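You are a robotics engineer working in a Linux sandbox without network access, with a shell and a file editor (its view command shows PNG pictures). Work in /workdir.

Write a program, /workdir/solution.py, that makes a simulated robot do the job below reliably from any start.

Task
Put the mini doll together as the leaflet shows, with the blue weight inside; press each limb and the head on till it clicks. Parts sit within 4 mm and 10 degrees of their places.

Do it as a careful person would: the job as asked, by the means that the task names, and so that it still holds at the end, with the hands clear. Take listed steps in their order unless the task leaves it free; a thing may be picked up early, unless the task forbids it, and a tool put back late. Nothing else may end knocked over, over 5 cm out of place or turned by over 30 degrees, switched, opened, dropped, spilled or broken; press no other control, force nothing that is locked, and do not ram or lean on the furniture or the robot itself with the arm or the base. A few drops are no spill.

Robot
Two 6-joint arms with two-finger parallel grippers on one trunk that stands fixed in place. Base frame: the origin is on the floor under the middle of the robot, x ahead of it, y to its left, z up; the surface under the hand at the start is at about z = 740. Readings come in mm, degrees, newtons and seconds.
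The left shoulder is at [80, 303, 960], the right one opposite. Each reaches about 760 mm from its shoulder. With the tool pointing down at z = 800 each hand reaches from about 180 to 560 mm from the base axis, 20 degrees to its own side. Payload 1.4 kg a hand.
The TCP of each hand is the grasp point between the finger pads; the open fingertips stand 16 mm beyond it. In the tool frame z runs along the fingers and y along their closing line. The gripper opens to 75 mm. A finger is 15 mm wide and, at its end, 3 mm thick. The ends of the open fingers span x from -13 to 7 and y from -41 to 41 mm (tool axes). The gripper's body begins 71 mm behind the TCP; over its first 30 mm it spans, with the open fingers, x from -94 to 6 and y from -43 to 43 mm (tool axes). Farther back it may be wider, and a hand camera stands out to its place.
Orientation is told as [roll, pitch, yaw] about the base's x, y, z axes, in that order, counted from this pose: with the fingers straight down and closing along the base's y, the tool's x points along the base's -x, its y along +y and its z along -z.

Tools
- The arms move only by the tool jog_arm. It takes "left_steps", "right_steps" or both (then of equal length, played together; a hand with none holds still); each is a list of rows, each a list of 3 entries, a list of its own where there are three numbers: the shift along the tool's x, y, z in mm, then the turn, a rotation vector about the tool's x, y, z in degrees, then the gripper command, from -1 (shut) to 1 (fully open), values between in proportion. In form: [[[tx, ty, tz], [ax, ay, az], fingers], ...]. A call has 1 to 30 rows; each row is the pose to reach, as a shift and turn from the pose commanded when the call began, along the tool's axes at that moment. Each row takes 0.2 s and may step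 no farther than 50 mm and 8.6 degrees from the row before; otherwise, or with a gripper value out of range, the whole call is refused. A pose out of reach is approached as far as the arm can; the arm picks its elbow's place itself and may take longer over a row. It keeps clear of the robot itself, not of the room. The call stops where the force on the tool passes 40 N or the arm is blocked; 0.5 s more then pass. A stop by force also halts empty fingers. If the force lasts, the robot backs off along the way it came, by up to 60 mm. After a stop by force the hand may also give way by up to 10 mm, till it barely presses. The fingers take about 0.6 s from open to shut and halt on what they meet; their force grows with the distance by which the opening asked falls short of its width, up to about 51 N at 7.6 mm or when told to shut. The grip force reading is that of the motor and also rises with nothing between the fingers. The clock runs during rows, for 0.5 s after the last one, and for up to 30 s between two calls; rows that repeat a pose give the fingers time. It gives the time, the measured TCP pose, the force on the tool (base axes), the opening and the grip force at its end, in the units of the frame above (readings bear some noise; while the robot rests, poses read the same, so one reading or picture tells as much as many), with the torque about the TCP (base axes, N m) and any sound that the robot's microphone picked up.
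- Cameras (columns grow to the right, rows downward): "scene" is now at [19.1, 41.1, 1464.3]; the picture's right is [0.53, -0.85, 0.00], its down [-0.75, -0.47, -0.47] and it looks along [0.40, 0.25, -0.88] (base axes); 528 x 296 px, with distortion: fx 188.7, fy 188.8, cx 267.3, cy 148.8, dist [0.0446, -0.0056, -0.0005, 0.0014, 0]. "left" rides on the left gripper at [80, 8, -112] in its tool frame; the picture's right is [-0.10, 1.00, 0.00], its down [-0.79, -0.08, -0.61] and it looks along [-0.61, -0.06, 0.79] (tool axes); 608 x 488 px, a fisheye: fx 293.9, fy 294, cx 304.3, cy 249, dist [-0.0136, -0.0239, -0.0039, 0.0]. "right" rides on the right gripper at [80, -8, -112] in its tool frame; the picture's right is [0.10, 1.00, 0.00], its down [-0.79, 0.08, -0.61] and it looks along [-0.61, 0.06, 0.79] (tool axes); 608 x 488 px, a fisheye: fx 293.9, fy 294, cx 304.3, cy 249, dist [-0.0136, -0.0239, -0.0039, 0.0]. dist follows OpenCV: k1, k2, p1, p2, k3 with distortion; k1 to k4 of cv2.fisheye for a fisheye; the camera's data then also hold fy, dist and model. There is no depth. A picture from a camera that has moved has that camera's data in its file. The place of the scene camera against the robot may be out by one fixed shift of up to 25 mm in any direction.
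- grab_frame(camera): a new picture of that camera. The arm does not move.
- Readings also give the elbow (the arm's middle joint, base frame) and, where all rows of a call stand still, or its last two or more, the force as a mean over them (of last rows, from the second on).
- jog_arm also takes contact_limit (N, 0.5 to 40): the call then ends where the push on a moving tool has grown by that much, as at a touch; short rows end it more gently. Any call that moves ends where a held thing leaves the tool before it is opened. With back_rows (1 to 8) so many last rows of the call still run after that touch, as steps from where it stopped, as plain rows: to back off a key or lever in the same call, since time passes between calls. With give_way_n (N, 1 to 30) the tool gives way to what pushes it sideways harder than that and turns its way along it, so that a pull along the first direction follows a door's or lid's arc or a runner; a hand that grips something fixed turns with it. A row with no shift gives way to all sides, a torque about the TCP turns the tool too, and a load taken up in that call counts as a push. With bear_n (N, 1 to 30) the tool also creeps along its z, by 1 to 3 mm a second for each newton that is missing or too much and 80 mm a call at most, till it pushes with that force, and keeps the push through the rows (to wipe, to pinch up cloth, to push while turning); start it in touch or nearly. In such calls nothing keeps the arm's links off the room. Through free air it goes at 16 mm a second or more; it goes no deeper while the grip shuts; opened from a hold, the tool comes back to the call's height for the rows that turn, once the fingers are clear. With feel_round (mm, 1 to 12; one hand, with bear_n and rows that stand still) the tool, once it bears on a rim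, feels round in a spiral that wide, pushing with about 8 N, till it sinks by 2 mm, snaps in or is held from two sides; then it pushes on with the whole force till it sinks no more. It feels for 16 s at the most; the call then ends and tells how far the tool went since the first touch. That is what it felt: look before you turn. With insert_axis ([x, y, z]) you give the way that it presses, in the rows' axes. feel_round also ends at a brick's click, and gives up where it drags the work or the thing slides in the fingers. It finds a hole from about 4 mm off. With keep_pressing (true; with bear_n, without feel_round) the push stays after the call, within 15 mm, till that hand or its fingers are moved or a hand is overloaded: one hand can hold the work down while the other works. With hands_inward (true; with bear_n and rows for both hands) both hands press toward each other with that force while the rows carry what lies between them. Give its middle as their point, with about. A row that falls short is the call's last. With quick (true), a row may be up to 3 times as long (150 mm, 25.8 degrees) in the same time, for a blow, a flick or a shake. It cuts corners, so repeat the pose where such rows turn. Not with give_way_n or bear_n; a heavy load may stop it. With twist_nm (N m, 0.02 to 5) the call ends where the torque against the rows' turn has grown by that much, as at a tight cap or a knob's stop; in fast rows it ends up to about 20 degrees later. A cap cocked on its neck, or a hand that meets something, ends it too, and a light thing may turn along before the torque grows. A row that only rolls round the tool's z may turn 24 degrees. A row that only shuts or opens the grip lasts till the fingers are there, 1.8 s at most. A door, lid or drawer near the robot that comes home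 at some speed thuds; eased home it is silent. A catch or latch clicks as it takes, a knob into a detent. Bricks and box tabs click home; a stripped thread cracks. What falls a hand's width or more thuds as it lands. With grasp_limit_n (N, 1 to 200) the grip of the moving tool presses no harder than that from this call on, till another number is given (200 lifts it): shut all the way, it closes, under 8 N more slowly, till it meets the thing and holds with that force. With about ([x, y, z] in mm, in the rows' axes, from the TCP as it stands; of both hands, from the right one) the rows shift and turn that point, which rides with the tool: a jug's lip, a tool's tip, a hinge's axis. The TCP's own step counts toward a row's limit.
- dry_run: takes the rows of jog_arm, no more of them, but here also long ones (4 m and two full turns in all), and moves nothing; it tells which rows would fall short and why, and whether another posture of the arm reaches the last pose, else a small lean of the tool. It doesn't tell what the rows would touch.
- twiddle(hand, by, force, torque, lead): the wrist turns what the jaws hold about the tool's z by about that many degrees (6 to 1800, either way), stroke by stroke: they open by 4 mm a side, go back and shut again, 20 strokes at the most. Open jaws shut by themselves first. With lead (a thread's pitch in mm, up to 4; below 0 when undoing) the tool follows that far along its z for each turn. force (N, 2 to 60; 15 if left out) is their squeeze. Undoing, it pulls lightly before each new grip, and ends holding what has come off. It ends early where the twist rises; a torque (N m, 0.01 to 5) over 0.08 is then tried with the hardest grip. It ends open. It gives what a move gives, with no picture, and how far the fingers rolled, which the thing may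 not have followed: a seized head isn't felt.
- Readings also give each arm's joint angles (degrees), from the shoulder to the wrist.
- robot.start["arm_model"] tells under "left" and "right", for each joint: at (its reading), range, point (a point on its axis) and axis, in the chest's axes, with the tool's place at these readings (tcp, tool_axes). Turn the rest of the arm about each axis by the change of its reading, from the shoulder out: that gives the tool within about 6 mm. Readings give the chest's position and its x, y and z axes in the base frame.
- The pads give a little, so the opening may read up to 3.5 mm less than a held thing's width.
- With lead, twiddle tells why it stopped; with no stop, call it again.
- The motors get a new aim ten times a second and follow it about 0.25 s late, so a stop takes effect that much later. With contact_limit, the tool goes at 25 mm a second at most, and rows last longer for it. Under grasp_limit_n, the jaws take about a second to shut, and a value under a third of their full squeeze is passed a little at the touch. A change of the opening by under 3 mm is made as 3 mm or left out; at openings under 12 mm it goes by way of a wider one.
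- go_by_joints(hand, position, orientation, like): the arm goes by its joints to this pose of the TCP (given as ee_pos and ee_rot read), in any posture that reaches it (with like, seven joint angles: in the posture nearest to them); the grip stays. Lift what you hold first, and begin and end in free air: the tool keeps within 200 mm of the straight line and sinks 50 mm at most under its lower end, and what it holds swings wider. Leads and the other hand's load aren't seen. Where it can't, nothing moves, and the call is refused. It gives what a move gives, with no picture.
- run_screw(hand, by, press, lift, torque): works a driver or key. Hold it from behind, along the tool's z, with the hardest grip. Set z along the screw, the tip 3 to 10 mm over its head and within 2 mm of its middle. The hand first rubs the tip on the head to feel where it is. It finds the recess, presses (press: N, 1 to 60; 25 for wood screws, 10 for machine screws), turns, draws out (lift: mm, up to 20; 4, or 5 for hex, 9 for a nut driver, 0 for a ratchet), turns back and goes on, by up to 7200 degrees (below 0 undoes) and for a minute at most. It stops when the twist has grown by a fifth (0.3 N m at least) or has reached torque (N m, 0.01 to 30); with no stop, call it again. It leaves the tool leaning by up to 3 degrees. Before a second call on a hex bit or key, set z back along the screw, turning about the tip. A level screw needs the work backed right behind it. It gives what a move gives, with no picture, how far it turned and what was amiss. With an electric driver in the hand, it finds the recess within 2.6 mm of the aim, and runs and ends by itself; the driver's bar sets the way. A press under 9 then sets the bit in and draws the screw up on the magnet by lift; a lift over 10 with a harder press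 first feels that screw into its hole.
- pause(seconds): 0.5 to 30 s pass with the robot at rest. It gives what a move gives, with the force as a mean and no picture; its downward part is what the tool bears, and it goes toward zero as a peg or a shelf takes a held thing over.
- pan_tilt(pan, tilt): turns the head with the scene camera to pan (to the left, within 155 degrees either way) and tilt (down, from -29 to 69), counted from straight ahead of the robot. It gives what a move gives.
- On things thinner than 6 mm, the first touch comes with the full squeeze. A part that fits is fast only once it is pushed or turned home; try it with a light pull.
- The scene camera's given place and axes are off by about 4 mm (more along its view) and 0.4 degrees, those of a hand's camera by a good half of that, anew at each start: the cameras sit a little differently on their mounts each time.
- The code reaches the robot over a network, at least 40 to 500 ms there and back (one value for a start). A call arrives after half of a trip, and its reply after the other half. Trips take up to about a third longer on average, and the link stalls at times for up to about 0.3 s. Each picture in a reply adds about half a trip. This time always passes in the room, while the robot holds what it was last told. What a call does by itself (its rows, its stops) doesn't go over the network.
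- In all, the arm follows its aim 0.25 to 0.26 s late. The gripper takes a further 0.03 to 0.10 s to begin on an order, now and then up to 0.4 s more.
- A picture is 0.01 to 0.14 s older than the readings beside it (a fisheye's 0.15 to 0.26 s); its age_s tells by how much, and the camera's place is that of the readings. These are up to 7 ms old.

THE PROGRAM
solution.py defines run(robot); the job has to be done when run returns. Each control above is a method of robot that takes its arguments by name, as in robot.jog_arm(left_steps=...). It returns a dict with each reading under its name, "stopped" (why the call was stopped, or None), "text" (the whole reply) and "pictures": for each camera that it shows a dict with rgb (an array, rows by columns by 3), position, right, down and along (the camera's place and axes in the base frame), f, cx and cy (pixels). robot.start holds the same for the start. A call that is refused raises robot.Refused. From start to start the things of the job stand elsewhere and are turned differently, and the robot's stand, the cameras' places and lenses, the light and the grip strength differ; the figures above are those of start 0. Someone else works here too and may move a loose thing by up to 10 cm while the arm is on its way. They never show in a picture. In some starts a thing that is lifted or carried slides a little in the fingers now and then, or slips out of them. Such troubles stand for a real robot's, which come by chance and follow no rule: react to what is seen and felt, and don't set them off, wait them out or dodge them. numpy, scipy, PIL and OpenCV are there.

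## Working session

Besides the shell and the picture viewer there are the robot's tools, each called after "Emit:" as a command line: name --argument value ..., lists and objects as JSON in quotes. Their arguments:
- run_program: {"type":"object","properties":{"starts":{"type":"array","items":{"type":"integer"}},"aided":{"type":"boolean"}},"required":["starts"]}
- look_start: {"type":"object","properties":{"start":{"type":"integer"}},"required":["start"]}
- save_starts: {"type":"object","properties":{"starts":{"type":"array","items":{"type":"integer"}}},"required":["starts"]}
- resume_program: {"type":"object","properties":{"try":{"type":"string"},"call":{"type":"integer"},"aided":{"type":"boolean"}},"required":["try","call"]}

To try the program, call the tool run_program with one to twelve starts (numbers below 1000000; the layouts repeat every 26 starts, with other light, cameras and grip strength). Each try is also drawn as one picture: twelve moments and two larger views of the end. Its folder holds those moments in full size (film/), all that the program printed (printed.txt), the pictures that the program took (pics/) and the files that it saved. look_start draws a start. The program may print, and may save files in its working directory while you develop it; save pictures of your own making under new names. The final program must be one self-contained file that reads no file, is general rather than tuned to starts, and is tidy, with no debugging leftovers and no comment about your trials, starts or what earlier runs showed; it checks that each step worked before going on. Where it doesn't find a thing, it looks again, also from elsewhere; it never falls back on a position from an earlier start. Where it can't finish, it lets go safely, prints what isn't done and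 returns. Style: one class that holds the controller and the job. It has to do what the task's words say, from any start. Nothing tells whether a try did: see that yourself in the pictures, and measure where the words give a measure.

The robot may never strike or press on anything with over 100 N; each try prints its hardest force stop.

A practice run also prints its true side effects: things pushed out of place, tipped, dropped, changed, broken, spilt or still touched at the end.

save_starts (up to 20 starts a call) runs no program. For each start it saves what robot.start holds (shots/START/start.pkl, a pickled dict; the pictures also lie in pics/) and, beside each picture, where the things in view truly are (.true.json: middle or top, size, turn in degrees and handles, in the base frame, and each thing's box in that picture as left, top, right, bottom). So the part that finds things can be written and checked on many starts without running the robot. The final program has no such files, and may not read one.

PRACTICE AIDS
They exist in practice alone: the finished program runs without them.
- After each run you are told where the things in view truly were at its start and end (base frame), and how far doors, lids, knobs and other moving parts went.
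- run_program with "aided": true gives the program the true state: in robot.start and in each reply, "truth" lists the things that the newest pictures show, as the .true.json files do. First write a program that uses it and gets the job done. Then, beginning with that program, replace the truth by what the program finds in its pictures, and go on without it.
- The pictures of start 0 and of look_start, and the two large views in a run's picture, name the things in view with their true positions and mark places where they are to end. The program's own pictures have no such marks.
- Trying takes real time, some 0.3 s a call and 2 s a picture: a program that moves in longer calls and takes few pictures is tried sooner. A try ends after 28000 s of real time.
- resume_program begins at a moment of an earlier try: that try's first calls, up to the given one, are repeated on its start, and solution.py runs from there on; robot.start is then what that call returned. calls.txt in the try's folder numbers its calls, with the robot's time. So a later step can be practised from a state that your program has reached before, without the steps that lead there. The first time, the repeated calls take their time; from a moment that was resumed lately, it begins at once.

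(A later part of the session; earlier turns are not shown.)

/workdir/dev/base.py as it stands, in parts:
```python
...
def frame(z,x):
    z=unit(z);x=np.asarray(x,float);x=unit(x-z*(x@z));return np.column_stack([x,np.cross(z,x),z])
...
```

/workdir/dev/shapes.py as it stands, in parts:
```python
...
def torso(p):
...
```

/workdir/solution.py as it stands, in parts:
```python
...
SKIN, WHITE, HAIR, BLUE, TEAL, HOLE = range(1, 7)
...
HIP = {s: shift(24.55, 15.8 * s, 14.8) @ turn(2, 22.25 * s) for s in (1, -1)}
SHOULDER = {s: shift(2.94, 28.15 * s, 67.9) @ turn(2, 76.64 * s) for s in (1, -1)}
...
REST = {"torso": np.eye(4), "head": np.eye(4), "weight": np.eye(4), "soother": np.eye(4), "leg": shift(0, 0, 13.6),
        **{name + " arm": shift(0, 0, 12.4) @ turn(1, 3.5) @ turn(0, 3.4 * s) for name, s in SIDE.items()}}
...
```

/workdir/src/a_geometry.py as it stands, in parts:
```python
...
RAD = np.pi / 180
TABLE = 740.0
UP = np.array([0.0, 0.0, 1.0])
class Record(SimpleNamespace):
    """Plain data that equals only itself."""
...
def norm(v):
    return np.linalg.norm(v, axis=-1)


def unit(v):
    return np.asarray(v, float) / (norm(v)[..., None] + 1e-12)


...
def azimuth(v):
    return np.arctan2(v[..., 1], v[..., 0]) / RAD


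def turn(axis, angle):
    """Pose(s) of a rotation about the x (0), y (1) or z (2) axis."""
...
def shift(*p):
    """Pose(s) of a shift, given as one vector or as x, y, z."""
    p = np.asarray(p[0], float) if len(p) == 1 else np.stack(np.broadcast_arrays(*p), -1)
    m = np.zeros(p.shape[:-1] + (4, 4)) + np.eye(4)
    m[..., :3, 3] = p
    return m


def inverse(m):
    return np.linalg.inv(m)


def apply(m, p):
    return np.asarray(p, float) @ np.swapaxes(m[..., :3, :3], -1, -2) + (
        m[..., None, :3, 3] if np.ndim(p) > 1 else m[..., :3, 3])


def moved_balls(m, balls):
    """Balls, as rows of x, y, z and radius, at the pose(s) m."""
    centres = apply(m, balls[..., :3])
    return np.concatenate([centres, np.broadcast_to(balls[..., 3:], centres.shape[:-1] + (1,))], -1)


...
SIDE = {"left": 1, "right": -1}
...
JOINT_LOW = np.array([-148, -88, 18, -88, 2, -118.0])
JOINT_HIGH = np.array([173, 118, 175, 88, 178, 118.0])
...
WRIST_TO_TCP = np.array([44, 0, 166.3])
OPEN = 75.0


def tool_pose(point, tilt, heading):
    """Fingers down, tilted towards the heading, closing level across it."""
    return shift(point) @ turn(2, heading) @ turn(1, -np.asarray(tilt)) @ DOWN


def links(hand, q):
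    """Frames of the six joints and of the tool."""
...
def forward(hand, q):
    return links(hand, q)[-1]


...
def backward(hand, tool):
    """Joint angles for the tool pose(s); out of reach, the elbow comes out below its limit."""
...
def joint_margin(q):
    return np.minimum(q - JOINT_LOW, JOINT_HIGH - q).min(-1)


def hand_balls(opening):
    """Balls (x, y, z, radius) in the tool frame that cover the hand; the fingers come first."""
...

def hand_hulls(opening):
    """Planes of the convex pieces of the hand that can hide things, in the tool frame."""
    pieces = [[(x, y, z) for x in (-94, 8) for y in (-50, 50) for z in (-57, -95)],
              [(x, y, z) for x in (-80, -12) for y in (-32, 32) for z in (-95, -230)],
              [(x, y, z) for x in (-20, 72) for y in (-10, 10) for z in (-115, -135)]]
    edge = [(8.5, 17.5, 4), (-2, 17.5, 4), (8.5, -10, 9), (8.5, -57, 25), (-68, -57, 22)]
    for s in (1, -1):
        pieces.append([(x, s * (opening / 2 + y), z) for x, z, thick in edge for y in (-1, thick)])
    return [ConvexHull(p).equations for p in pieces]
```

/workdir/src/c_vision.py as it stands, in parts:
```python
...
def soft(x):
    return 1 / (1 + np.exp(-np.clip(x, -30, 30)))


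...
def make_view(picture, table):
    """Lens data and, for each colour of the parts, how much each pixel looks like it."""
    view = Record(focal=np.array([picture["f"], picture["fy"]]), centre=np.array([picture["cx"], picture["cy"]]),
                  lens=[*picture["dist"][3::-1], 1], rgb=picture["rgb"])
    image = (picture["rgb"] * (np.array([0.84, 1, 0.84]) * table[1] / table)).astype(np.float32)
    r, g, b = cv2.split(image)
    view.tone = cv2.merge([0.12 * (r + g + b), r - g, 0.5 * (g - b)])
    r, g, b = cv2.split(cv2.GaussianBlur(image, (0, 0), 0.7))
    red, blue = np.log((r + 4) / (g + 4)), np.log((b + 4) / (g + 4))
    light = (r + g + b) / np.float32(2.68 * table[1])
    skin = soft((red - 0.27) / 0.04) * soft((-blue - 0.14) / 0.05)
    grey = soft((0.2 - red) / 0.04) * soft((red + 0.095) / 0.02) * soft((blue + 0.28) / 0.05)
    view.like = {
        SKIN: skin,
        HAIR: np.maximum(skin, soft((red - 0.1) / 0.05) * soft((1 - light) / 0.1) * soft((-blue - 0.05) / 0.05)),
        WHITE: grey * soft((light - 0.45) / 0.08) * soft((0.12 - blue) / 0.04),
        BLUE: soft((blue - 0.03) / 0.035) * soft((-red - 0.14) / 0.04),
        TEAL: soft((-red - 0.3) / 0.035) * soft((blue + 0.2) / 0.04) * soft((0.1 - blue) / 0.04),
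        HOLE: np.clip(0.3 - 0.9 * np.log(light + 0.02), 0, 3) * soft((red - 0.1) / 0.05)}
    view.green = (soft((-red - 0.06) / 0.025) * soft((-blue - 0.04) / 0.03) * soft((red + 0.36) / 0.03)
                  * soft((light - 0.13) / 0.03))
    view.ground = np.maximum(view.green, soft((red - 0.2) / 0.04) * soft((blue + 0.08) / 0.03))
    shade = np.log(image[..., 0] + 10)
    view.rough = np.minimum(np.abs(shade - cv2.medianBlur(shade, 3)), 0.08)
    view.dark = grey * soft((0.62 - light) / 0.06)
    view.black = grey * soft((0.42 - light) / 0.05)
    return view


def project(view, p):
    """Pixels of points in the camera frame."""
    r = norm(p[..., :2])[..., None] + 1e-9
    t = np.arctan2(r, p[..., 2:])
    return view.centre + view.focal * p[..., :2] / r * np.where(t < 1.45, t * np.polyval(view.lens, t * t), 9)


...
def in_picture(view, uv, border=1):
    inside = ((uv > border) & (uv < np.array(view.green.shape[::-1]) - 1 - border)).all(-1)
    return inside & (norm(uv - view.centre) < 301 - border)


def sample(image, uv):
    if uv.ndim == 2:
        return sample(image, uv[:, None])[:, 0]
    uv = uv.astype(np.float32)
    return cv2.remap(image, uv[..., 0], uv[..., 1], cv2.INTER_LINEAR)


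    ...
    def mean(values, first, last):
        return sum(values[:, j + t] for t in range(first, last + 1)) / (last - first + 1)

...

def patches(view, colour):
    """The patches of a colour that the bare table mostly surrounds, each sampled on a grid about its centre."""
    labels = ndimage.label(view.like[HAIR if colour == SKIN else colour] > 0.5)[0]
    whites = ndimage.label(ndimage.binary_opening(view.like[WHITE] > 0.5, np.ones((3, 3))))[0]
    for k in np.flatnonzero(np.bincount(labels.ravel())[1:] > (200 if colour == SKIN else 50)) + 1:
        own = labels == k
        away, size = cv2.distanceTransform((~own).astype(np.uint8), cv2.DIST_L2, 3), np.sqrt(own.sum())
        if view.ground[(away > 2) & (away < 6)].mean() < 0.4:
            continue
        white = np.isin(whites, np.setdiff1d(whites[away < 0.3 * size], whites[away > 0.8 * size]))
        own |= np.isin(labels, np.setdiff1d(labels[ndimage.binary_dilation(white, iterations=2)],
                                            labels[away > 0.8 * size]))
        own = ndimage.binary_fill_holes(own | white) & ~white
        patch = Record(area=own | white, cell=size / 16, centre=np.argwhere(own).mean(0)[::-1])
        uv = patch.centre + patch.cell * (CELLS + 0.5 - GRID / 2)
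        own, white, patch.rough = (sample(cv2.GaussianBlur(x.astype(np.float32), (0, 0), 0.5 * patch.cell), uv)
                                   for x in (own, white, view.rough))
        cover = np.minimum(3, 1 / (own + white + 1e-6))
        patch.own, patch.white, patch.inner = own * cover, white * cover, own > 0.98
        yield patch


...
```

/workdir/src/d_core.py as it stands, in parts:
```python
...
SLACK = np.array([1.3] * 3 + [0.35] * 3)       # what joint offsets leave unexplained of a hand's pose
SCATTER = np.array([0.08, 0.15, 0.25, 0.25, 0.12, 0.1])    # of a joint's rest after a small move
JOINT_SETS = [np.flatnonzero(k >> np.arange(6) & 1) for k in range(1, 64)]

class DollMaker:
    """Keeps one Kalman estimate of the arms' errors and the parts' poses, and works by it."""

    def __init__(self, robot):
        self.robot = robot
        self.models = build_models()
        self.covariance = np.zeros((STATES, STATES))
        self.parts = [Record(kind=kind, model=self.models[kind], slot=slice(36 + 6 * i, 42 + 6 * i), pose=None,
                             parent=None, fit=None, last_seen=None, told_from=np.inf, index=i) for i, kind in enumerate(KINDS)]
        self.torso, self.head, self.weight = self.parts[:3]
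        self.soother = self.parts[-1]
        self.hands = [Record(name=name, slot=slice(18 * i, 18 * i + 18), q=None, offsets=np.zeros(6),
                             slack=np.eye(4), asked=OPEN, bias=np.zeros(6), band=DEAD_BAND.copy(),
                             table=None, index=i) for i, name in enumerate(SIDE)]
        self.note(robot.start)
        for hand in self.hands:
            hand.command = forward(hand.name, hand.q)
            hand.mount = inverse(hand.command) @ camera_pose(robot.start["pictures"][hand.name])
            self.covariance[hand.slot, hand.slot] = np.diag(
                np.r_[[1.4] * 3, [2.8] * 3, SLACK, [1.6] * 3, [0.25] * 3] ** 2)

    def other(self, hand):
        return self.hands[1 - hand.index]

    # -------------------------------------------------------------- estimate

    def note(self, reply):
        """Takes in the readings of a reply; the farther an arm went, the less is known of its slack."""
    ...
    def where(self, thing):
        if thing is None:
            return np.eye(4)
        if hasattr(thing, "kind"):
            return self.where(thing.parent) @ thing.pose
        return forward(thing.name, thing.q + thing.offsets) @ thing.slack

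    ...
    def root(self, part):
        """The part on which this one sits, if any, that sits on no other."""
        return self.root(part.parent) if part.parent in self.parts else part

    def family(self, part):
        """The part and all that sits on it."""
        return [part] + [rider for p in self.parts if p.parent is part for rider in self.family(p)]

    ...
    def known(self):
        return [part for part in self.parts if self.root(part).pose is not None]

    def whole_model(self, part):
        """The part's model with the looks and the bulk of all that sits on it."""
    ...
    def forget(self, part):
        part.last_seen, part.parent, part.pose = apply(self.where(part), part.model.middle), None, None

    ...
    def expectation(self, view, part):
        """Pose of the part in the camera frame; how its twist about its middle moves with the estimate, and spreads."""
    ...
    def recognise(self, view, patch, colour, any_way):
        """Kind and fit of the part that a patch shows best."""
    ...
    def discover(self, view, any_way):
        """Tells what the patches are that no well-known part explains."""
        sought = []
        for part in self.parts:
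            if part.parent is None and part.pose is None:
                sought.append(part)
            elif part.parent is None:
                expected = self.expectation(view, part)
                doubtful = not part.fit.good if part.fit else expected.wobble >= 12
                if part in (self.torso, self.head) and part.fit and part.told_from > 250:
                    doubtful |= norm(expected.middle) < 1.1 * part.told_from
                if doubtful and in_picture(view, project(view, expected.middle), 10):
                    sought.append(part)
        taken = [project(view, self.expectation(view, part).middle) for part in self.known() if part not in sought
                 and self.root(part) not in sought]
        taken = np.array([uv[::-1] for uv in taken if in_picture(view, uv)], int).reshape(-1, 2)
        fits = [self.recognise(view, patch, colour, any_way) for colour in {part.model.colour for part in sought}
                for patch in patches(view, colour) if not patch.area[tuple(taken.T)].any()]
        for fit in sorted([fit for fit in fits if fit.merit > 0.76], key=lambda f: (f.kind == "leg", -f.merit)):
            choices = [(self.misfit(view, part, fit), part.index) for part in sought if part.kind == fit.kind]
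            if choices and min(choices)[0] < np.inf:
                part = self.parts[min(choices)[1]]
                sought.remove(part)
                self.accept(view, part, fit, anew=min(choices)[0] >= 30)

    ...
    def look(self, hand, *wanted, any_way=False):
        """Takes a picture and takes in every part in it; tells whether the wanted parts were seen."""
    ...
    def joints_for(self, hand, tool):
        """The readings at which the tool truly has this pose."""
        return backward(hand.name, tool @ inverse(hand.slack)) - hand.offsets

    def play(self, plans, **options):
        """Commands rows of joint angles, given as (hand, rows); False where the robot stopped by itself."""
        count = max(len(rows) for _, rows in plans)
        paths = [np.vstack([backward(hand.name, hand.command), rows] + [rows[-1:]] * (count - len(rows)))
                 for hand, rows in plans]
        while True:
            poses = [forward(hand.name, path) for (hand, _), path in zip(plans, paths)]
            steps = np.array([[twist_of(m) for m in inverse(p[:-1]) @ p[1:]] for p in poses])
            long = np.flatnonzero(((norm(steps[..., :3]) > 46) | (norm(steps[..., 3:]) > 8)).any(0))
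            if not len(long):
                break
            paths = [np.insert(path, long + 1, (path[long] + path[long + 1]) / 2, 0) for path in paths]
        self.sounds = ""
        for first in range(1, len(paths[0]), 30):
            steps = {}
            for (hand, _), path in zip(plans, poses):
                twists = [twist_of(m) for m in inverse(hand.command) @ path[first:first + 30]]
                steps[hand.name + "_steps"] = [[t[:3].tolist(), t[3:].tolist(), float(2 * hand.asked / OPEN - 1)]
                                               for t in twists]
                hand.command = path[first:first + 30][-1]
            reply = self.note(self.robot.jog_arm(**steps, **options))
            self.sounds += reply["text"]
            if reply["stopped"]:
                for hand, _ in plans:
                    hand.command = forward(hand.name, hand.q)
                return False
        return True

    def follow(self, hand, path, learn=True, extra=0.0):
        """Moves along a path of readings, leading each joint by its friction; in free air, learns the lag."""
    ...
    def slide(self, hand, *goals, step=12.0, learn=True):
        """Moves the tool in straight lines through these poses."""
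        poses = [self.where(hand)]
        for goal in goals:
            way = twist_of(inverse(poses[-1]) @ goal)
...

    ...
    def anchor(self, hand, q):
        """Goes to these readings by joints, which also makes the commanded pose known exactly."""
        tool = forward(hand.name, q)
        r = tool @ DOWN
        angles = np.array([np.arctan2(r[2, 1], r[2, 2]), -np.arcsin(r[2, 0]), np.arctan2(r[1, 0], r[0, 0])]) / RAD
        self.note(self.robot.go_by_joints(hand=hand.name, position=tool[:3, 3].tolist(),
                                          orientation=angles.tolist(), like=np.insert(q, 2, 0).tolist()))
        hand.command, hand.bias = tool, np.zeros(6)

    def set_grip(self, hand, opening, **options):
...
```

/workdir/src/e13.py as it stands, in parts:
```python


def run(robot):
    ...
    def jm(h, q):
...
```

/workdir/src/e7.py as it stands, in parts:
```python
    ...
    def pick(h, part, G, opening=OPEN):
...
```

```bash
cd /workdir; mkdir -p old; git init -q 2>/dev/null; mv src/e7.py src/e8.py src/e10.py src/e11.py src/e13.py src/e14.py old/; mv src/d_core.py src/k_core.py
cat > build.sh <<'E'
#!/bin/sh
cd /workdir/src; cat [a-w]_*.py "$@" > ../solution.py
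E
python3 - <<'E'
p='src/c_vision.py'; s=open(p).read()
s=s.replace("soft((red - 0.2) / 0.04) * soft((blue + 0.08) / 0.03))","soft((red - 0.05) / 0.015) * soft((blue - 0.01) / 0.02))")
s=s.replace('''def patches(view, colour):
    """The patches of a colour that the bare table mostly surrounds, each sampled on a grid about its centre."""
    labels = ndimage.label(view.like[HAIR if colour == SKIN else colour] > 0.5)[0]
    whites = ndimage.label(ndimage.binary_opening(view.like[WHITE] > 0.5, np.ones((3, 3))))[0]
''','''def patches(view, colour, taken):
    """The free patches of a colour that the table mostly surrounds, each sampled on a grid about its centre."""
    labels = ndimage.label((view.like[HAIR if colour == SKIN else colour] > 0.5) & ~taken)[0]
    whites = ndimage.label(ndimage.binary_opening((view.like[WHITE] > 0.5) & ~taken, np.ones((3, 3))))[0]
''')
s=s.replace("patch = Record(area=own | white, cell","patch = Record(cell")
open(p,'w').write(s)

p='src/k_core.py'; s=open(p).read()
a=s.index('        taken = [project('); b=s.index('        for fit in sorted([fit for fit in fits')
s=s[:a]+'''        if not sought:
            return
        taken = np.zeros(view.ground.shape, np.uint8)
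        for part in self.known():
            if self.root(part) not in sought:
                points = apply(self.expectation(view, part).pose, part.model.cloud[:1200])
                for uv, depth in zip(project(view, points).astype(int).tolist(), norm(points)):
                    cv2.circle(taken, uv, int(1.5 + 500 / depth), 1, -1)
        fits = [self.recognise(view, patch, colour, any_way) for colour in {part.model.colour for part in sought}
                for patch in patches(view, colour, taken > 0)]
'''+s[b:]
s=s.replace('''        count = max(len(rows) for _, rows in plans)
        paths = [np.vstack([backward(hand.name, hand.command), rows] + [rows[-1:]] * (count - len(rows)))
                 for hand, rows in plans]
''','''        count = max(len(rows) for _, rows in plans)
        paths = [np.clip(np.vstack([backward(hand.name, hand.command), rows] + [rows[-1:]] * (count - len(rows))),
                         JOINT_LOW + 0.5, JOINT_HIGH - 0.5) for hand, rows in plans]
''')
s=s.replace('''            if reply["stopped"]:
                for hand, _ in plans:
                    hand.command = forward(hand.name, hand.q)
''','''            if reply["stopped"] or "out of reach" in reply["text"]:
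                for hand, _ in plans:
                    hand.command, hand.adrift = forward(hand.name, hand.q), True
''')
s=s.replace('''        hand.command, hand.bias = tool, np.zeros(6)
''','''        hand.command, hand.bias, hand.adrift = tool, np.zeros(6), False
''')
s=s.replace("table=None, index=i)","table=None, adrift=True, parked=False, index=i)")
s=s.replace('''        self.note(robot.start)
''','''        self.shots = []
        self.room = map_room([], np.zeros((0, 4)))
        self.note(robot.start)
''')
s=s.replace('''class DollMaker:''','''class Setback(Exception):
    """A step did not go as planned and has to be planned anew."""


class DollMaker:''')
s=s.replace('''    def other(self, hand):
        return self.hands[1 - hand.index]
''','''    def other(self, hand):
        return self.hands[1 - hand.index]

    def held(self, hand):
        return next((part for part in self.parts if part.parent is hand), None)
''')
open(p,'w').write(s)

p='src/a_geometry.py'; s=open(p).read()
s=s.replace('''def inverse(m):''','''def raised(m, height):
    return shift(0, 0, height) @ m


def inverse(m):''')
s=s.replace('''def hand_hulls(opening):''','''def arm_balls(hand, q):
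    """Balls that cover the upper arm and the forearm."""
    joints = np.stack([frame[..., :3, 3] for frame in links(hand, q)[1:5]], -2)
    blend = np.array([np.interp(np.r_[0:2.01:0.25, 3], range(4), row) for row in np.eye(4)]).T
    centres = blend @ joints
    return np.concatenate([centres, np.full(centres.shape[:-1] + (1,), 42.0)], -1)


def hand_hulls(opening):''')
s=s.replace('''OPEN = 75.0
''','''OPEN = 75.0
FINGERS = 44                                               # so many of a hand's balls are its fingers
STAND = np.array([[-300, -428, 800], [165, 428, 872.0]])   # the plate that carries the arms
''')
open(p,'w').write(s)
E
cat > src/d_plan.py <<'E'


# ------------------------------------------------------ room, grasps and jobs

MAP_CORNER, MAP_CELL = np.array([-100.0, -900.0]), 10.0
MAP = np.dstack([np.moveaxis(np.indices((120, 180)), 0, 2) * MAP_CELL + MAP_CORNER, np.full((120, 180), TABLE)])
TALL = TABLE + 275      # whatever stands on the table and is no part is taken to reach so high


def map_room(shots, balls):
    """From pictures with their cameras' poses: distances to the edge of the bare table and to tall things."""
    votes = np.zeros((2,) + MAP.shape[:2])
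    for camera, view in shots:
        points, things = apply(inverse(camera), MAP), moved_balls(inverse(camera), balls)
        uv = project(view, points)
        hidden = (norm(things[:, :3]) ** 2 - (unit(points) @ things[:, :3].T) ** 2 < (things[:, 3] + 10) ** 2).any(-1)
        hidden |= (box_gap(camera[:3, 3] + (MAP - camera[:3, 3]) * (1 - 110 / (camera[2, 3] - TABLE)), STAND) < 20)
        weight = in_picture(view, uv, 4) * ~hidden * (1 - sample(view.dark, uv)) * (400 / norm(points)) ** 3
        votes += weight * (np.array([sample(view.ground, uv), sample(view.green, uv)]) - 0.5)
    under = (norm(MAP[..., None, :2] - balls[:, :2]) < balls[:, 3] + 25).any(-1)
    flat, bare = (ndimage.binary_closing((v > 0.02) | under, iterations=2) for v in votes)
    flat = ndimage.binary_opening(flat, iterations=2)
    top = np.zeros(flat.shape, np.uint8)
    if flat.any():
        cv2.fillConvexPoly(top, cv2.convexHull(np.argwhere(flat)[:, ::-1].astype(np.int32)), 1)
    tall = ndimage.binary_opening((top > 0) & ~flat & (votes[0] < 0), iterations=4)
    tall = ndimage.binary_dilation(tall, iterations=8, mask=~flat)
    tall[-1, -1] = True
    return Record(edge=ndimage.distance_transform_edt(bare) * MAP_CELL - 5, flat=flat,
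                  tall=ndimage.distance_transform_edt(~tall) * MAP_CELL - 5)


def on_map(field, points):
    index = np.moveaxis((points[..., :2] - MAP_CORNER) / MAP_CELL, -1, 0)
    return ndimage.map_coordinates(field, index.reshape(2, -1), order=1, mode="nearest").reshape(index.shape[1:])


def box_gap(points, box):
    return norm(np.maximum(np.maximum(box[0] - points, points - box[1]), 0))


def ball_gaps(balls, others, from_above=False):
    """Least gap between each set of balls and each of the others; from above, also on the way down."""
    balls, others = balls.astype(np.float32), others.astype(np.float32)
    x, y, z = (balls[..., k, None] - others[:, k] for k in range(3))
    z = np.maximum(z, 0) if from_above else z
    return (np.sqrt(x * x + y * y + z * z) - balls[..., 3:]).min(-2) - others[:, 3]


TILTS = np.arange(-32, 65, 8)
# For each kind: the opening, the point of the tool that takes it, how near the fingertips may come to
# the table, and lines through it that can be pinched (point, direction, whether it can be pressed on so).
HOLDS = {
    "torso": (OPEN, (-2, 0, 0), 3, [((0, 0, z), (0, 0, 1), True) for z in (44, 52, 60)]),
    "head": (OPEN, (0, 0, 6), 3, [((1, 0, 38), (0, 0, 1), True)]),
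    "weight": (48, (1, 0, 9), 3, [((0, 0, 73), (0, 0, 1), True)]),
    "soother": (32, (2, 0, 10), 4.5, [((0, 0, 10), (0, 0, 1), True)]),
    "leg": (50, (1, 0, 9), 3, [((44, 0, -2.4), (1, 0, 0), True), ((51, 0, -3.2), (1, 0, 0), True)]),
    **{name + " arm": (42, (1, 0, 9), 3, [((12, 0, 0), (1, 0, 0), True), ((15, 0, 0), (1, 0, 0), True),
                                          ((33, -20 * s, 0.6), (0.25, -0.97 * s, 0), False)])
       for name, s in SIDE.items()}}


def grasps_of(kind, lying):
    """Tool poses, in its own frame, that take a part which lies so on the table; their tilts; which are firm."""
    opening, pinch, floor, lines = HOLDS[kind]
    tools, tilts, firm = [], [], []
    for point, direction, is_firm in lines:
        direction = lying[:3, :3] @ direction
        if abs(direction[2]) < 0.7 and kind != "head":
            headings = azimuth(direction) + np.array([0, 180])
        elif kind == "torso":
            headings = azimuth(lying[:3, 1]) + np.add.outer([0, 180], [-12, 0, 12]).ravel()
        else:
            headings = azimuth(lying[:3, 0]) + np.arange(0, 360, 15)
        tools.append(tool_pose(apply(lying, point), TILTS[:, None], headings).reshape(-1, 4, 4) @ shift(-np.array(pinch)))
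        tilts.append(np.repeat(TILTS, len(headings)))
        firm.append(np.full(len(tools[-1]), is_firm))
    tools = np.concatenate(tools)
    fingers = moved_balls(tools, hand_balls(opening)[:FINGERS])
    tools = raised(tools, np.maximum(TABLE + floor - (fingers[..., 2] - fingers[..., 3]).min(1), 0))
    return Record(tools=inverse(lying) @ tools, tilts=np.concatenate(tilts), firm=np.concatenate(firm))


def tilt_of(tools):
    """How far the fingers lean from straight down; above 0 where the camera is underneath."""
    return np.arctan2(-tools[..., 2, 0], -tools[..., 2, 2]) / RAD


SPINS = turn(2, np.arange(0, 360, 15))
NECK = 95.3
MOUTH = shift(35.2, 0, 17.85) @ turn(1, 90)
ON_NECK = shift(0, 0, 90.0)


def list_jobs():
    """The leaflet's steps. Seats are in the torso's frame, and out is the way by which a part leaves its seat.

    Samples are typical tool poses and holds those of the hand that steadies the torso; tilts are the
    least and the best for the hand that brings the part.
    """
    def above(z):
        return tool_pose((0, 0, z), np.array([[8], [32]]), np.arange(0, 360, 60)).reshape(-1, 4, 4)

    def limb(kind, seat, side, rank, point, tilts):
        holds = tool_pose(np.array([(0, 0, z) for z in (44, 52, 60)])[:, None, None], np.array([[56], [60]]),
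                          side * np.array([78, 84, 90, 102])).reshape(-1, 4, 4)
        return Record(kind=kind, rank=rank, seats=seat[None], out=seat[:3, 0], entry=7.1, tilts=tilts, holds=holds,
                      samples=seat @ tool_pose(point, np.array(tilts), 180))

    jobs = [Record(kind="weight", rank=0, seats=raised(SPINS, 14.4), out=UP, entry=81, tilts=(-20, 16), holds=None,
                   samples=above(125))]
    jobs += [limb("leg", HIP[s], s, 1, (53, 0, 5.5), (38, 48)) for s in (1, -1)]
    jobs += [limb(name + " arm", SHOULDER[s], s, 2, (20, 0, 7), (46, 50)) for name, s in SIDE.items()]
    jobs += [Record(kind="head", rank=3, seats=ON_NECK[None], out=UP, entry=6, tilts=(-20, 16), holds=None,
                    samples=above(135)),
             Record(kind="soother", rank=4, seats=ON_NECK @ MOUTH @ SPINS, out=np.array([1.0, 0, 0]), entry=0,
                    tilts=(-90, 60), holds=None, samples=tool_pose((52, 0, 114), 66, np.array([160, 180, 200])))]
    return jobs
E
cat > src/l_room.py <<'E'

    # ------------------------------------------------------- keeping clear

    def refresh_map(self):
        """Draws the room anew from the survey's pictures, with what is known of the arms by now."""
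        shots = [(forward(hand.name, q + hand.offsets) @ hand.mount, view) for hand, q, view, _ in self.shots]
        balls = [moved_balls(pose, part.model.balls) for part, pose in self.shots[-1][3]]
        self.room = map_room(shots, np.vstack(balls + [np.zeros((0, 4))]))

    def body(self, hand, tools, opening):
        """Balls of the hand and its arm at these tool poses."""
        q = self.joints_for(hand, tools) + hand.offsets
        return np.concatenate([moved_balls(tools, hand_balls(opening)), arm_balls(hand.name, q)], -2)

    def gaps(self, balls, absent=()):
        """For sets of balls, a hand's first: what is left beyond safe margins to the room, and the gap to each part."""
        centres, radii = balls[..., :3], balls[..., 3]
        index = np.arange(balls.shape[-2])
        table = centres[..., 2] - radii - TABLE - np.where(index < FINGERS, 1, 4)
        tall = np.maximum(on_map(self.room.tall, centres), centres[..., 2] - TALL) - radii - 10
        mounts = np.hypot(centres[..., 0] - 60, np.abs(centres[..., 1]) - 300) - 70 - radii
        stand = np.minimum(box_gap(centres, STAND) - radii - 6, np.where(centres[..., 2] < 1000, mounts, np.inf))
        room = np.minimum(np.minimum(table, tall), np.where(radii < 40, stand, np.inf)).min(-1)
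        parts = np.full(room.shape + (len(self.parts),), np.inf)
        for part in self.known():
            if part not in absent:
                parts[..., part.index] = ball_gaps(balls, moved_balls(self.where(part), part.model.balls), True).min(-1)
        return room, parts

    def assess(self, hand, tools, opening, close=(), absent=(), margin=3):
        """Cost of having the hand at these poses, infinite where it can't be there, and which parts are in its way.

        The hand is meant to come near the close parts; the absent ones will be gone by then.
        """
        shape, tools = tools.shape[:-2], tools.reshape(-1, 4, 4)
        cost, blocked = np.full(len(tools), np.inf), np.zeros((len(tools), len(self.parts)), bool)
        spare = joint_margin(self.joints_for(hand, tools))
        usable = np.flatnonzero(spare > margin)
        usable = usable[joint_margin(self.joints_for(hand, raised(tools[usable], HOVER))) > 2]
        near = np.isin(np.arange(len(self.parts)), [part.index for part in close])
        for k in np.array_split(usable, len(usable) // 500 + 1):
            room, parts = self.gaps(self.body(hand, tools[k], opening), absent)
            blocked[k] = (parts < 7) & ~near
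            tight = np.clip(1 - parts / np.where(near, 6, 22), 0, 1) * ~blocked[k]
            cost[k] = 0.5 * np.clip(1 - spare[k] / 22, 0, 1) ** 2 + 0.4 * (tight ** 2).sum(1)
            cost[k[(room < 0) | (parts[:, near] < 1).any(1)]] = np.inf
        return cost.reshape(shape), blocked.reshape(shape + (len(self.parts),))

    def clearance(self, hand, path):
        """Least gap at each step of a path of readings, for the arm and what it holds."""
        tools, load, other = forward(hand.name, path + hand.offsets) @ hand.slack, self.held(hand), self.other(hand)
        balls = self.body(hand, tools, hand.opening if load else hand.asked)
        if load:
            balls = np.concatenate([balls, moved_balls(tools @ load.pose, self.whole_model(load).balls)], 1)
        room, parts = self.gaps(balls, self.family(load) if load else ())
        arms = ball_gaps(balls, self.body(other, self.where(other), other.opening)).min(1) - 10
        return np.minimum(np.minimum(room, arms), parts.min(1))

    def route(self, hand, goal):
        """A path of readings to the goal: up, across by joints, perhaps by way of the arm's own side, and down."""
        start, best = self.where(hand), (-np.inf, None)
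        ends = self.clearance(hand, self.joints_for(hand, np.array([start, goal])))
        home = self.joints_for(hand, self.home(hand))
        for via in ([], [home]):
            for level in max(start[2, 3], goal[2, 3]) + np.array([-300, -60, 0, 30, 60, 100, 150, 210]):
                rises = []
                for pose in (start, goal):
                    rise = self.joints_for(hand, raised(pose, np.arange(0, max(level - pose[2, 3], 0) + 15, 15)))
                    rises.append(rise[:max(1, np.cumprod(joint_margin(rise) > 1).sum())])
                corners = [rises[0][-1], *via, rises[1][-1]]
                across = np.vstack([np.linspace(a, b, int(np.abs(b - a).max() / 2) + 2)
                                    for a, b in zip(corners, corners[1:])])
                path = np.vstack([rises[0], across, rises[1][::-1]])
                gone, left = (norm(forward(hand.name, path + hand.offsets)[:, :3, 3] - pose[:3, 3])
                              for pose in (start, goal))
                needed = np.minimum(22, np.minimum(ends[0] - 4 + 0.2 * gone, ends[1] - 4 + 0.2 * left))
                spare = (self.clearance(hand, path) - needed).min()
                path = np.vstack([rises[0][2::2], across[::3], across[-1:], rises[1][::2][::-1]])
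                if spare > 0:
                    return path
                best = max(best, (spare, path), key=lambda choice: choice[0])
        if best[0] < -10:
            raise Setback("no free way for the %s hand" % hand.name)
        return best[1]

    def travel(self, hand, goal):
        hand.parked = False
        self.check(hand, self.follow(hand, self.route(hand, goal)))

    def check(self, hand, done):
        """After a move: has the hand kept what it held, and did it get there?"""
        load = self.held(hand)
        if load and hand.opening < 3:
            self.forget(load)
            raise Setback("the %s slipped out" % load.kind)
        if not done:
            raise Setback("the %s hand was stopped" % hand.name)

    def home(self, hand):
        side = SIDE[hand.name]
        return tool_pose((300, 390 * side, 1030), 8, 20 * side)

    def park(self, hand):
        if not hand.parked:
            self.travel(hand, self.home(hand))
            if hand.adrift:
                self.anchor(hand, hand.q)
            hand.parked = True

    def viewpoint(self, hand, point, distance, slope, avoid=None, opposite=None):
        """Cost and pose of the best free view of a point, from so far off and so many degrees from above.

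        It keeps away from the balls to avoid, and looks across the line of sight that is given as opposite.
        """
        leans, headings = np.arange(-24, 65, 8), np.arange(0, 360, 10)
        offs = np.array([(80 - d * np.sin(a * RAD), y * d, d * np.cos(a * RAD) - 112)
                         for d in (distance, 1.3 * distance) for a in (0, 14) for y in (-0.4, 0, 0.4)])
        tools = (tool_pose(point, leans[:, None], headings).reshape(-1, 1, 4, 4) @ shift(-offs)).reshape(-1, 4, 4)
        spare = joint_margin(self.joints_for(hand, tools))
        tools = tools[spare > 5]
        sight = point - (tools @ hand.mount)[:, :3, 3]
        cost = ((np.arccos(-unit(sight)[:, 2]) / RAD - slope) / 30) ** 2 + 1.5 * (norm(sight) / distance - 1)
        cost += 0.3 * np.abs(apply(inverse(tools), point)[:, 1]) / distance + np.clip(1 - spare[spare > 5] / 20, 0, 1)
        if opposite is not None:
            cost += 2 * (unit(sight[:, :2]) @ unit(opposite[:2])) ** 2
        for k in np.array_split(np.argsort(cost), len(cost) // 200 + 1):
            balls = self.body(hand, tools[k], OPEN)
            room, parts = self.gaps(balls)
            free = (room > 8) & (parts.min(1) > 22)
            if avoid is not None:
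                rays = point - sight[k, None] * np.linspace(0.25, 0.9, 12)[:, None]
                free &= ball_gaps(balls, avoid).min(1) > 35
                free &= ball_gaps(np.dstack([rays, np.full(rays.shape[:2], 12)]), avoid).min(1) > 0
            if free.any():
                return cost[k][free][0], tools[k][free][0]
        return np.inf, None

    # ---------------------------------------------------------------- finding

    def missing(self):
        return [part for part in self.parts if part.parent is None and part.pose is None]

    def survey(self):
        """Looks over the table from high up with both hands, and maps it."""
        for hand in self.hands:
            self.anchor(hand, hand.q)
            self.check(hand, self.slide(hand, raised(self.where(hand), max(1000 - self.where(hand)[2, 3], 1)), step=30))
        for hand in sorted(self.hands, key=lambda h: SIDE[h.name] * self.where(h)[1, 3]):
            self.park(hand)
        for hand in self.hands:
            side = SIDE[hand.name]
            for x, y, tilt, heading in SURVEY:
                self.travel(hand, tool_pose((x, y * side, 1030), tilt, heading * side))
                self.look(hand)
                self.shots.append((hand, hand.q, hand.view, []))
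            self.park(hand)
        self.shots[-1][3].extend((part, self.where(part)) for part in self.known())
        self.refresh_map()

    def search(self, *wanted):
        """Looks down on one spot of the table after another till these parts are found."""
        spots = MAP[4::16, 4::16][self.room.flat[4::16, 4::16]]
        spots = spots[np.minimum(*(norm(spots[:, :2] - (60, y)) for y in (300, -300))) < 760]
        for slope, any_way in ((15, False), (35, True)):
            lost = [part for part in wanted if part.pose is None]
            hints = [part.last_seen * (1, 1, 0) + (0, 0, TABLE) for part in lost if part.last_seen is not None]
            centre = np.mean(hints or [self.where(p)[:3, 3] for p in self.known()] or [(450, 0, TABLE)], 0)
            for spot in hints + sorted(spots, key=lambda s: norm(s - centre))[:6 if hints and not any_way else 16]:
                views = [self.viewpoint(hand, spot, 290, slope) + (hand,) for hand in self.hands]
                _, tool, hand = min(views, key=lambda view: view[0] + 0.3 * view[2].parked)
                if tool is not None:
                    self.park(self.other(hand))
                    hand.asked = OPEN
                    self.travel(hand, tool)
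                    self.look(hand, any_way=any_way or bool(hints))
                if all(part.pose is not None for part in wanted):
                    return True
        return False
E
cat > src/m_plan.py <<'E'

    # --------------------------------------------------------------- planning

    def loose(self):
        return [part for part in self.known() if part.parent is None and part is not self.torso]

    def bother(self, blocked):
        """What it costs to clear these parts away."""
        return blocked @ [MOVE_COST.get(part.kind, 1.0) if part.parent is None else 20.0 for part in self.parts]

    def gone_by(self, job):
        """The parts that no longer lie about when the job is done."""
        earlier = {other.kind for other in self.jobs if other.rank < job.rank}
        return [part for part in self.loose() if part.kind in earlier or part.kind == job.kind != "leg"]

    def rate_sites(self, sites):
        """For poses of the doll: what the remaining jobs cost there, and the tool poses that they need."""
        doll = self.family(self.torso)
        total, in_way = np.zeros(len(sites)), np.zeros((len(sites), len(self.parts)), bool)
        legs, lanes, rows = [], [], np.arange(len(sites))
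        for job in self.jobs:
            absent, ways = doll + self.gone_by(job), []
            for hand in self.hands:
                roles = [(hand, job.samples, HOLDS[job.kind][0])]
                if job.holds is not None:
                    roles.append((self.other(hand), job.holds[[17, 18, 22]], OPEN))
                way = Record(cost=0, blocked=False, tools=[])
                for worker, tools, opening in roles:
                    tools = sites[:, None] @ tools
                    cost, blocked = self.assess(worker, tools, opening, absent=absent, margin=8)
                    k = (cost + self.bother(blocked)).argmin(1)
                    way.cost, way.blocked = way.cost + cost[rows, k], way.blocked | blocked[rows, k]
                    way.tools.append(tools[rows, k])
                ways.append(way)
            first = np.less(*(way.cost + self.bother(way.blocked) for way in ways))[:, None]
            cost = np.where(first[:, 0], ways[0].cost, ways[1].cost)
            blocked = np.where(first, ways[0].blocked, ways[1].blocked)
            lanes += [np.where(first[..., None], *tools) for tools in zip(*(way.tools for way in ways))]
            total += np.minimum(cost, 6 if job.rank <= max(1, self.jobs[0].rank) else 2.5)
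            if job.kind == "leg":
                legs.append(blocked[:, 3:5].sum(1))
                blocked[:, 3:5] = False
            in_way |= blocked
        if len(legs) == 2:
            total += MOVE_COST["leg"] * (np.minimum(*legs) > 1)
        return total + self.bother(in_way), np.stack(lanes, 1)

    def stations(self, part, poses, keep_free=None):
        """Cost of having the part lie at these poses; infinite off the bare table, or too near other things."""
        balls = moved_balls(poses, self.whole_model(part).balls)
        others = [moved_balls(self.where(p), p.model.balls) for p in self.known() if p not in self.family(part)]
        gap = ball_gaps(balls * (1, 1, 0, 1), np.vstack(others + [(0, 0, 0, 0)]) * (1, 1, 0, 1)).min(1)
        edge = (on_map(self.room.edge, balls) - balls[..., 3]).min(1)
        cost = 0.4 * np.clip(1 - gap / 50, 0, 1) + 0.4 * np.clip(1 - edge / 60, 0, 1)
        cost[(gap < 18) | (edge < 22)] = np.inf
        if keep_free is not None:
            k = np.flatnonzero(cost < np.inf)
            cost[k[ball_gaps(balls[k] * (1, 1, -1, 1), keep_free * (1, 1, -1, 1), True).min(1) < 16]] += 3
        return cost

    def picks(self, part):
        """The ways to take the part where it lies: for each hand and grasp the cost and what is in the way."""
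        pose = self.where(part)
        grasps = grasps_of(part.kind, pose)
        rated = [self.assess(hand, pose @ grasps.tools, HOLDS[part.kind][0], self.family(part)) for hand in self.hands]
        grasps.cost, grasps.blocked = (np.array(x) for x in zip(*rated))
        grasps.cost += 0.3 * ((grasps.tilts - 24) / 40) ** 2 + 0.1 * ~grasps.firm
        return grasps

    def uses(self, job, part, grasps):
        """The ways to bring the part to its seat by these grasps: for each hand and grasp, cost, seat and hindrances."""
        doll, site = self.family(self.torso), self.where(self.torso)
        tools = site @ shift(job.out * (RELEASE if part is self.weight else 0)) @ job.seats @ grasps.tools[:, None]
        liking = 0.5 * ((tilt_of(tools) - job.tilts[1]) / 24) ** 2 + 0.5 * tools[..., 2, 1] ** 2
        fit = grasps.firm[:, None] & (tilt_of(tools) > job.tilts[0])
        absent = [part] + self.gone_by(job)
        result = Record(cost=[], blocked=[], seat=[])
        for hand in self.hands:
            cost, blocked = np.full(fit.shape, np.inf), np.zeros(fit.shape + (len(self.parts),), bool)
            both = np.array([tools[fit], shift(site[:3, :3] @ job.out * 20) @ tools[fit]])
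            rated = self.assess(hand, both, HOLDS[job.kind][0], doll, absent, 6)
            cost[fit], blocked[fit] = rated[0].max(0) + liking[fit], rated[1].any(0)
            if job.holds is not None:
                holding, in_way = self.assess(self.other(hand), site @ job.holds, OPEN, doll, absent, 6)
                k = (holding + self.bother(in_way)).argmin()
                cost, blocked = cost + holding[k], blocked | in_way[k]
            rows, seat = np.arange(len(cost)), (cost + self.bother(blocked)).argmin(1)
            for column, values in zip(vars(result).values(), (cost[rows, seat], blocked[rows, seat], seat)):
                column.append(values)
        return Record(**{name: np.array(column) for name, column in vars(result).items()})

    def best_grasps(self, cost, count):
        """Hands and indices of the cheapest grasps, shuffled a little for variety."""
        order = np.argsort(cost + 0.5 * self.random.random(cost.shape), None)[:count]
        return [(self.hands[h], k) for h, k in zip(*np.unravel_index(order, cost.shape)) if cost[h, k] < np.inf]

    def reachable(self, part, poses, grasps, cost, count):
        """For poses of the part: the least cost of one of these grasps there, and its number among those given back."""
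        choices = self.best_grasps(cost, count)
        table = np.full((len(poses), max(len(choices), 1)), np.inf)
        for column, (hand, k) in enumerate(choices):
            there, blocked = self.assess(hand, poses @ grasps.tools[k], HOLDS[part.kind][0], absent=self.family(part))
            table[:, column] = cost[hand.index, k] + there + 2 * self.bother(blocked)
        return table.min(1), table.argmin(1), choices

    def move(self, part, poses, cost, worth=np.inf):
        """Moves the part to the best of these poses that one grasp allows, or first clears the way for that.

        Does nothing, and tells so, where that would cost more than it is worth.
        """
        grasps = self.picks(part)
        order = np.argsort(cost)[:900]
        poses, cost = poses[order][cost[order] < np.inf], cost[order][cost[order] < np.inf]
        carry, column, choices = self.reachable(part, poses, grasps, grasps.cost + 2 * self.bother(grasps.blocked), 70)
        total = cost + carry + norm(poses[:, :3, 3] - self.where(part)[:3, 3]) / 1500
        if not (total < worth).any():
            return False
        station, (hand, k) = poses[total.argmin()], choices[column[total.argmin()]]
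        lanes = np.array([self.where(part), station]) @ grasps.tools[k]
        in_way = self.assess(hand, lanes, HOLDS[part.kind][0], absent=self.family(part))[1].any(0)
        if in_way.any():
            balls = moved_balls(lanes, hand_balls(OPEN)).reshape(-1, 4)
            self.clear_away(self.parts[in_way.argmax()], np.vstack([balls, moved_balls(station, part.model.balls)]))
        else:
            self.pick(hand, part, grasps.tools[k])
            self.put_down(hand, part, station)
        return True

    def places(self, part, count):
        """Poses at which the part could lie in its usual way within reach, drawn by chance."""
        cells = MAP[(self.room.edge > 30) & (MAP[..., 0] < 680) & (np.abs(MAP[..., 1]) < 480)]
        cells = cells[self.random.integers(len(cells), size=count)] + self.random.uniform(-5, 5, (count, 3)) * (1, 1, 0)
        return shift(cells) @ turn(2, self.random.uniform(0, 360, count)) @ REST[part.kind]

    def restage(self, part, keep_free=None, weight=1.0):
        """Lays the part where it can be taken as its job needs, or at least nearer to that."""
        poses = self.places(part, 2500)
        cost = self.stations(part, poses, keep_free)
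        poses, cost = poses[cost < np.inf], cost[cost < np.inf]
        grasps = grasps_of(part.kind, raised(REST[part.kind], TABLE))
        uses = np.min([self.uses(job, part, grasps).cost for job in self.jobs if job.kind == part.kind], 0)
        later = self.reachable(part, poses, grasps, uses - min(uses.min(), 9), 8)[0]
        middling = norm(poses[:, :2, 3] - (420, 0)) / 200
        if not self.move(part, poses, cost + np.minimum(weight * later, weight * 2 + middling)):
            raise Setback("no way to move the %s" % part.kind)

    def clear_away(self, part, keep_free):
        """Moves a part out of these balls, and out of the way of the jobs to come."""
        self.depth += 1
        if self.depth > 4 or part.parent is not None:
            raise Setback("the %s is in the way" % part.kind)
        if part is self.torso:
            return self.place_doll(keep_free)
        site = self.where(self.torso) if self.site is None else self.site
        lanes = moved_balls(self.rate_sites(site[None])[1][0], hand_balls(OPEN)[::2]).reshape(-1, 4)
        self.restage(part, np.vstack([keep_free, lanes, moved_balls(site, self.footprint())]), 0.5)

    def footprint(self):
        """Balls of the whole doll in the torso's frame."""
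        return np.vstack([self.whole_model(self.torso).balls]
                         + [moved_balls(job.seats[0], self.models[job.kind].balls) for job in self.jobs])

    def place_doll(self, keep_free=None):
        """Moves the doll if the remaining jobs are much easier elsewhere; tells whether it did anything."""
        def cost_of(sites):
            feet = moved_balls(sites, self.footprint())
            edge = (on_map(self.room.edge, feet) - feet[..., 3]).min(1)
            crowd = self.gaps(feet, self.family(self.torso) + [self.weight])[1] < 6
            return self.rate_sites(sites)[0] + np.clip((15 - edge) / 10, 0, 5) + 0.5 * crowd.sum(1)

        here = self.where(self.torso)
        staying = cost_of(here[None])[0] if keep_free is None and here[2, 2] > 0.95 else np.inf
        if staying < MOVE_COST["torso"] + 1:
            return False
        sites = self.places(self.torso, 7000)
        sites = sites[joint_margin(backward("left", tool_pose(sites[:, :3, 3] + 100 * UP, 50, -20))) > 0]
        sites = sites[joint_margin(backward("right", tool_pose(sites[:, :3, 3] + 100 * UP, 50, 20))) > 0]
        cost = self.stations(self.torso, sites, keep_free)
        sites, cost = sites[cost < np.inf][:1500], cost[cost < np.inf][:1500]
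        cost += cost_of(sites)
        self.site = sites[cost.argmin()]
        moved = self.move(self.torso, sites, np.minimum(cost, cost.min() + MOVE_COST["torso"] + 0.1 * cost),
                          staying - MOVE_COST["torso"])
        self.site = None
        return moved

    def prepare(self):
        """The next job with its part, hand, grasp and seat; or None after a move that makes one easier."""
        self.depth = 0
        self.refresh_map()
        if self.place_doll():
            return None
        best = Record(cost=np.inf)
        for job in self.jobs:
            for part in self.loose():
                if job.rank > self.jobs[0].rank or part.kind != job.kind:
                    continue
                picks = self.picks(part)
                usual = grasps_of(part.kind, raised(REST[part.kind], TABLE))
                for direct, grasps in ((True, picks), (False, usual)):
                    uses = self.uses(job, part, grasps)
                    blocked = uses.blocked | (picks.blocked if direct else False)
                    cost = uses.cost + self.bother(blocked) + (
                        picks.cost if direct else MOVE_COST.get(part.kind, 1.0) + 0.7)
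                    h, k = np.unravel_index(cost.argmin(), cost.shape)
                    if cost[h, k] < best.cost:
                        best = Record(cost=cost[h, k], job=job, part=part, hand=self.hands[h], direct=direct,
                                      grasp=grasps.tools[k], seat=job.seats[uses.seat[h, k]], blocked=blocked[h, k])
        if best.cost == np.inf:
            if not self.place_doll(moved_balls(self.where(self.torso), self.torso.model.balls)):
                raise Setback("no way to fit the %s" % self.jobs[0].kind)
        elif best.blocked.any():
            lanes = np.array([self.where(self.torso) @ best.seat] + [self.where(best.part)] * best.direct) @ best.grasp
            self.clear_away(self.parts[best.blocked.argmax()], moved_balls(lanes, hand_balls(OPEN)).reshape(-1, 4))
        elif not best.direct:
            self.restage(best.part)
        else:
            return best
        return None
E
python3 - <<'E'
p='/workdir/src/k_core.py'; s=open(p).read()
s=s.replace('''SCATTER =''','''HOVER = 60                  # height from which a hand comes down on its work
RELEASE = 20                # the weight is let go so far above its seat
MOVE_COST = {"leg": 2.5, "torso": 1.5}      # against 1 for moving any other part
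SURVEY = [(210, 510, 10, 55), (340, 300, 8, 0), (340, 90, 14, -25), (450, 60, 28, -20), (460, 300, 20, 0)]
SCATTER =''')
s=s.replace('''        self.shots = []
''','''        self.jobs, self.shots, self.site, self.depth = list_jobs(), [], None, 0
        self.random = np.random.default_rng(0)
''')
open(p,'w').write(s)
E
cd dev; python3 - <<'E'
from off import *
for x,y,t,h in SURVEY+[(300,390,8,20)]: print(backward('left',tool_pose((x,y,1030),t,h)))
E
```

```text
[-54.49  -1.62  93.86  77.76  90.09   0.5 ]
[-0.    5.02 87.05 79.93 90.    0.  ]
[36.79 15.3  74.87 76.11 92.83 11.45]
[32.69 27.79 59.95 64.84 95.92 11.24]
[-0.   21.17 67.73 71.1  90.    0.  ]
[-20.52  -0.17  92.47  79.69  89.93  -0.51]
```

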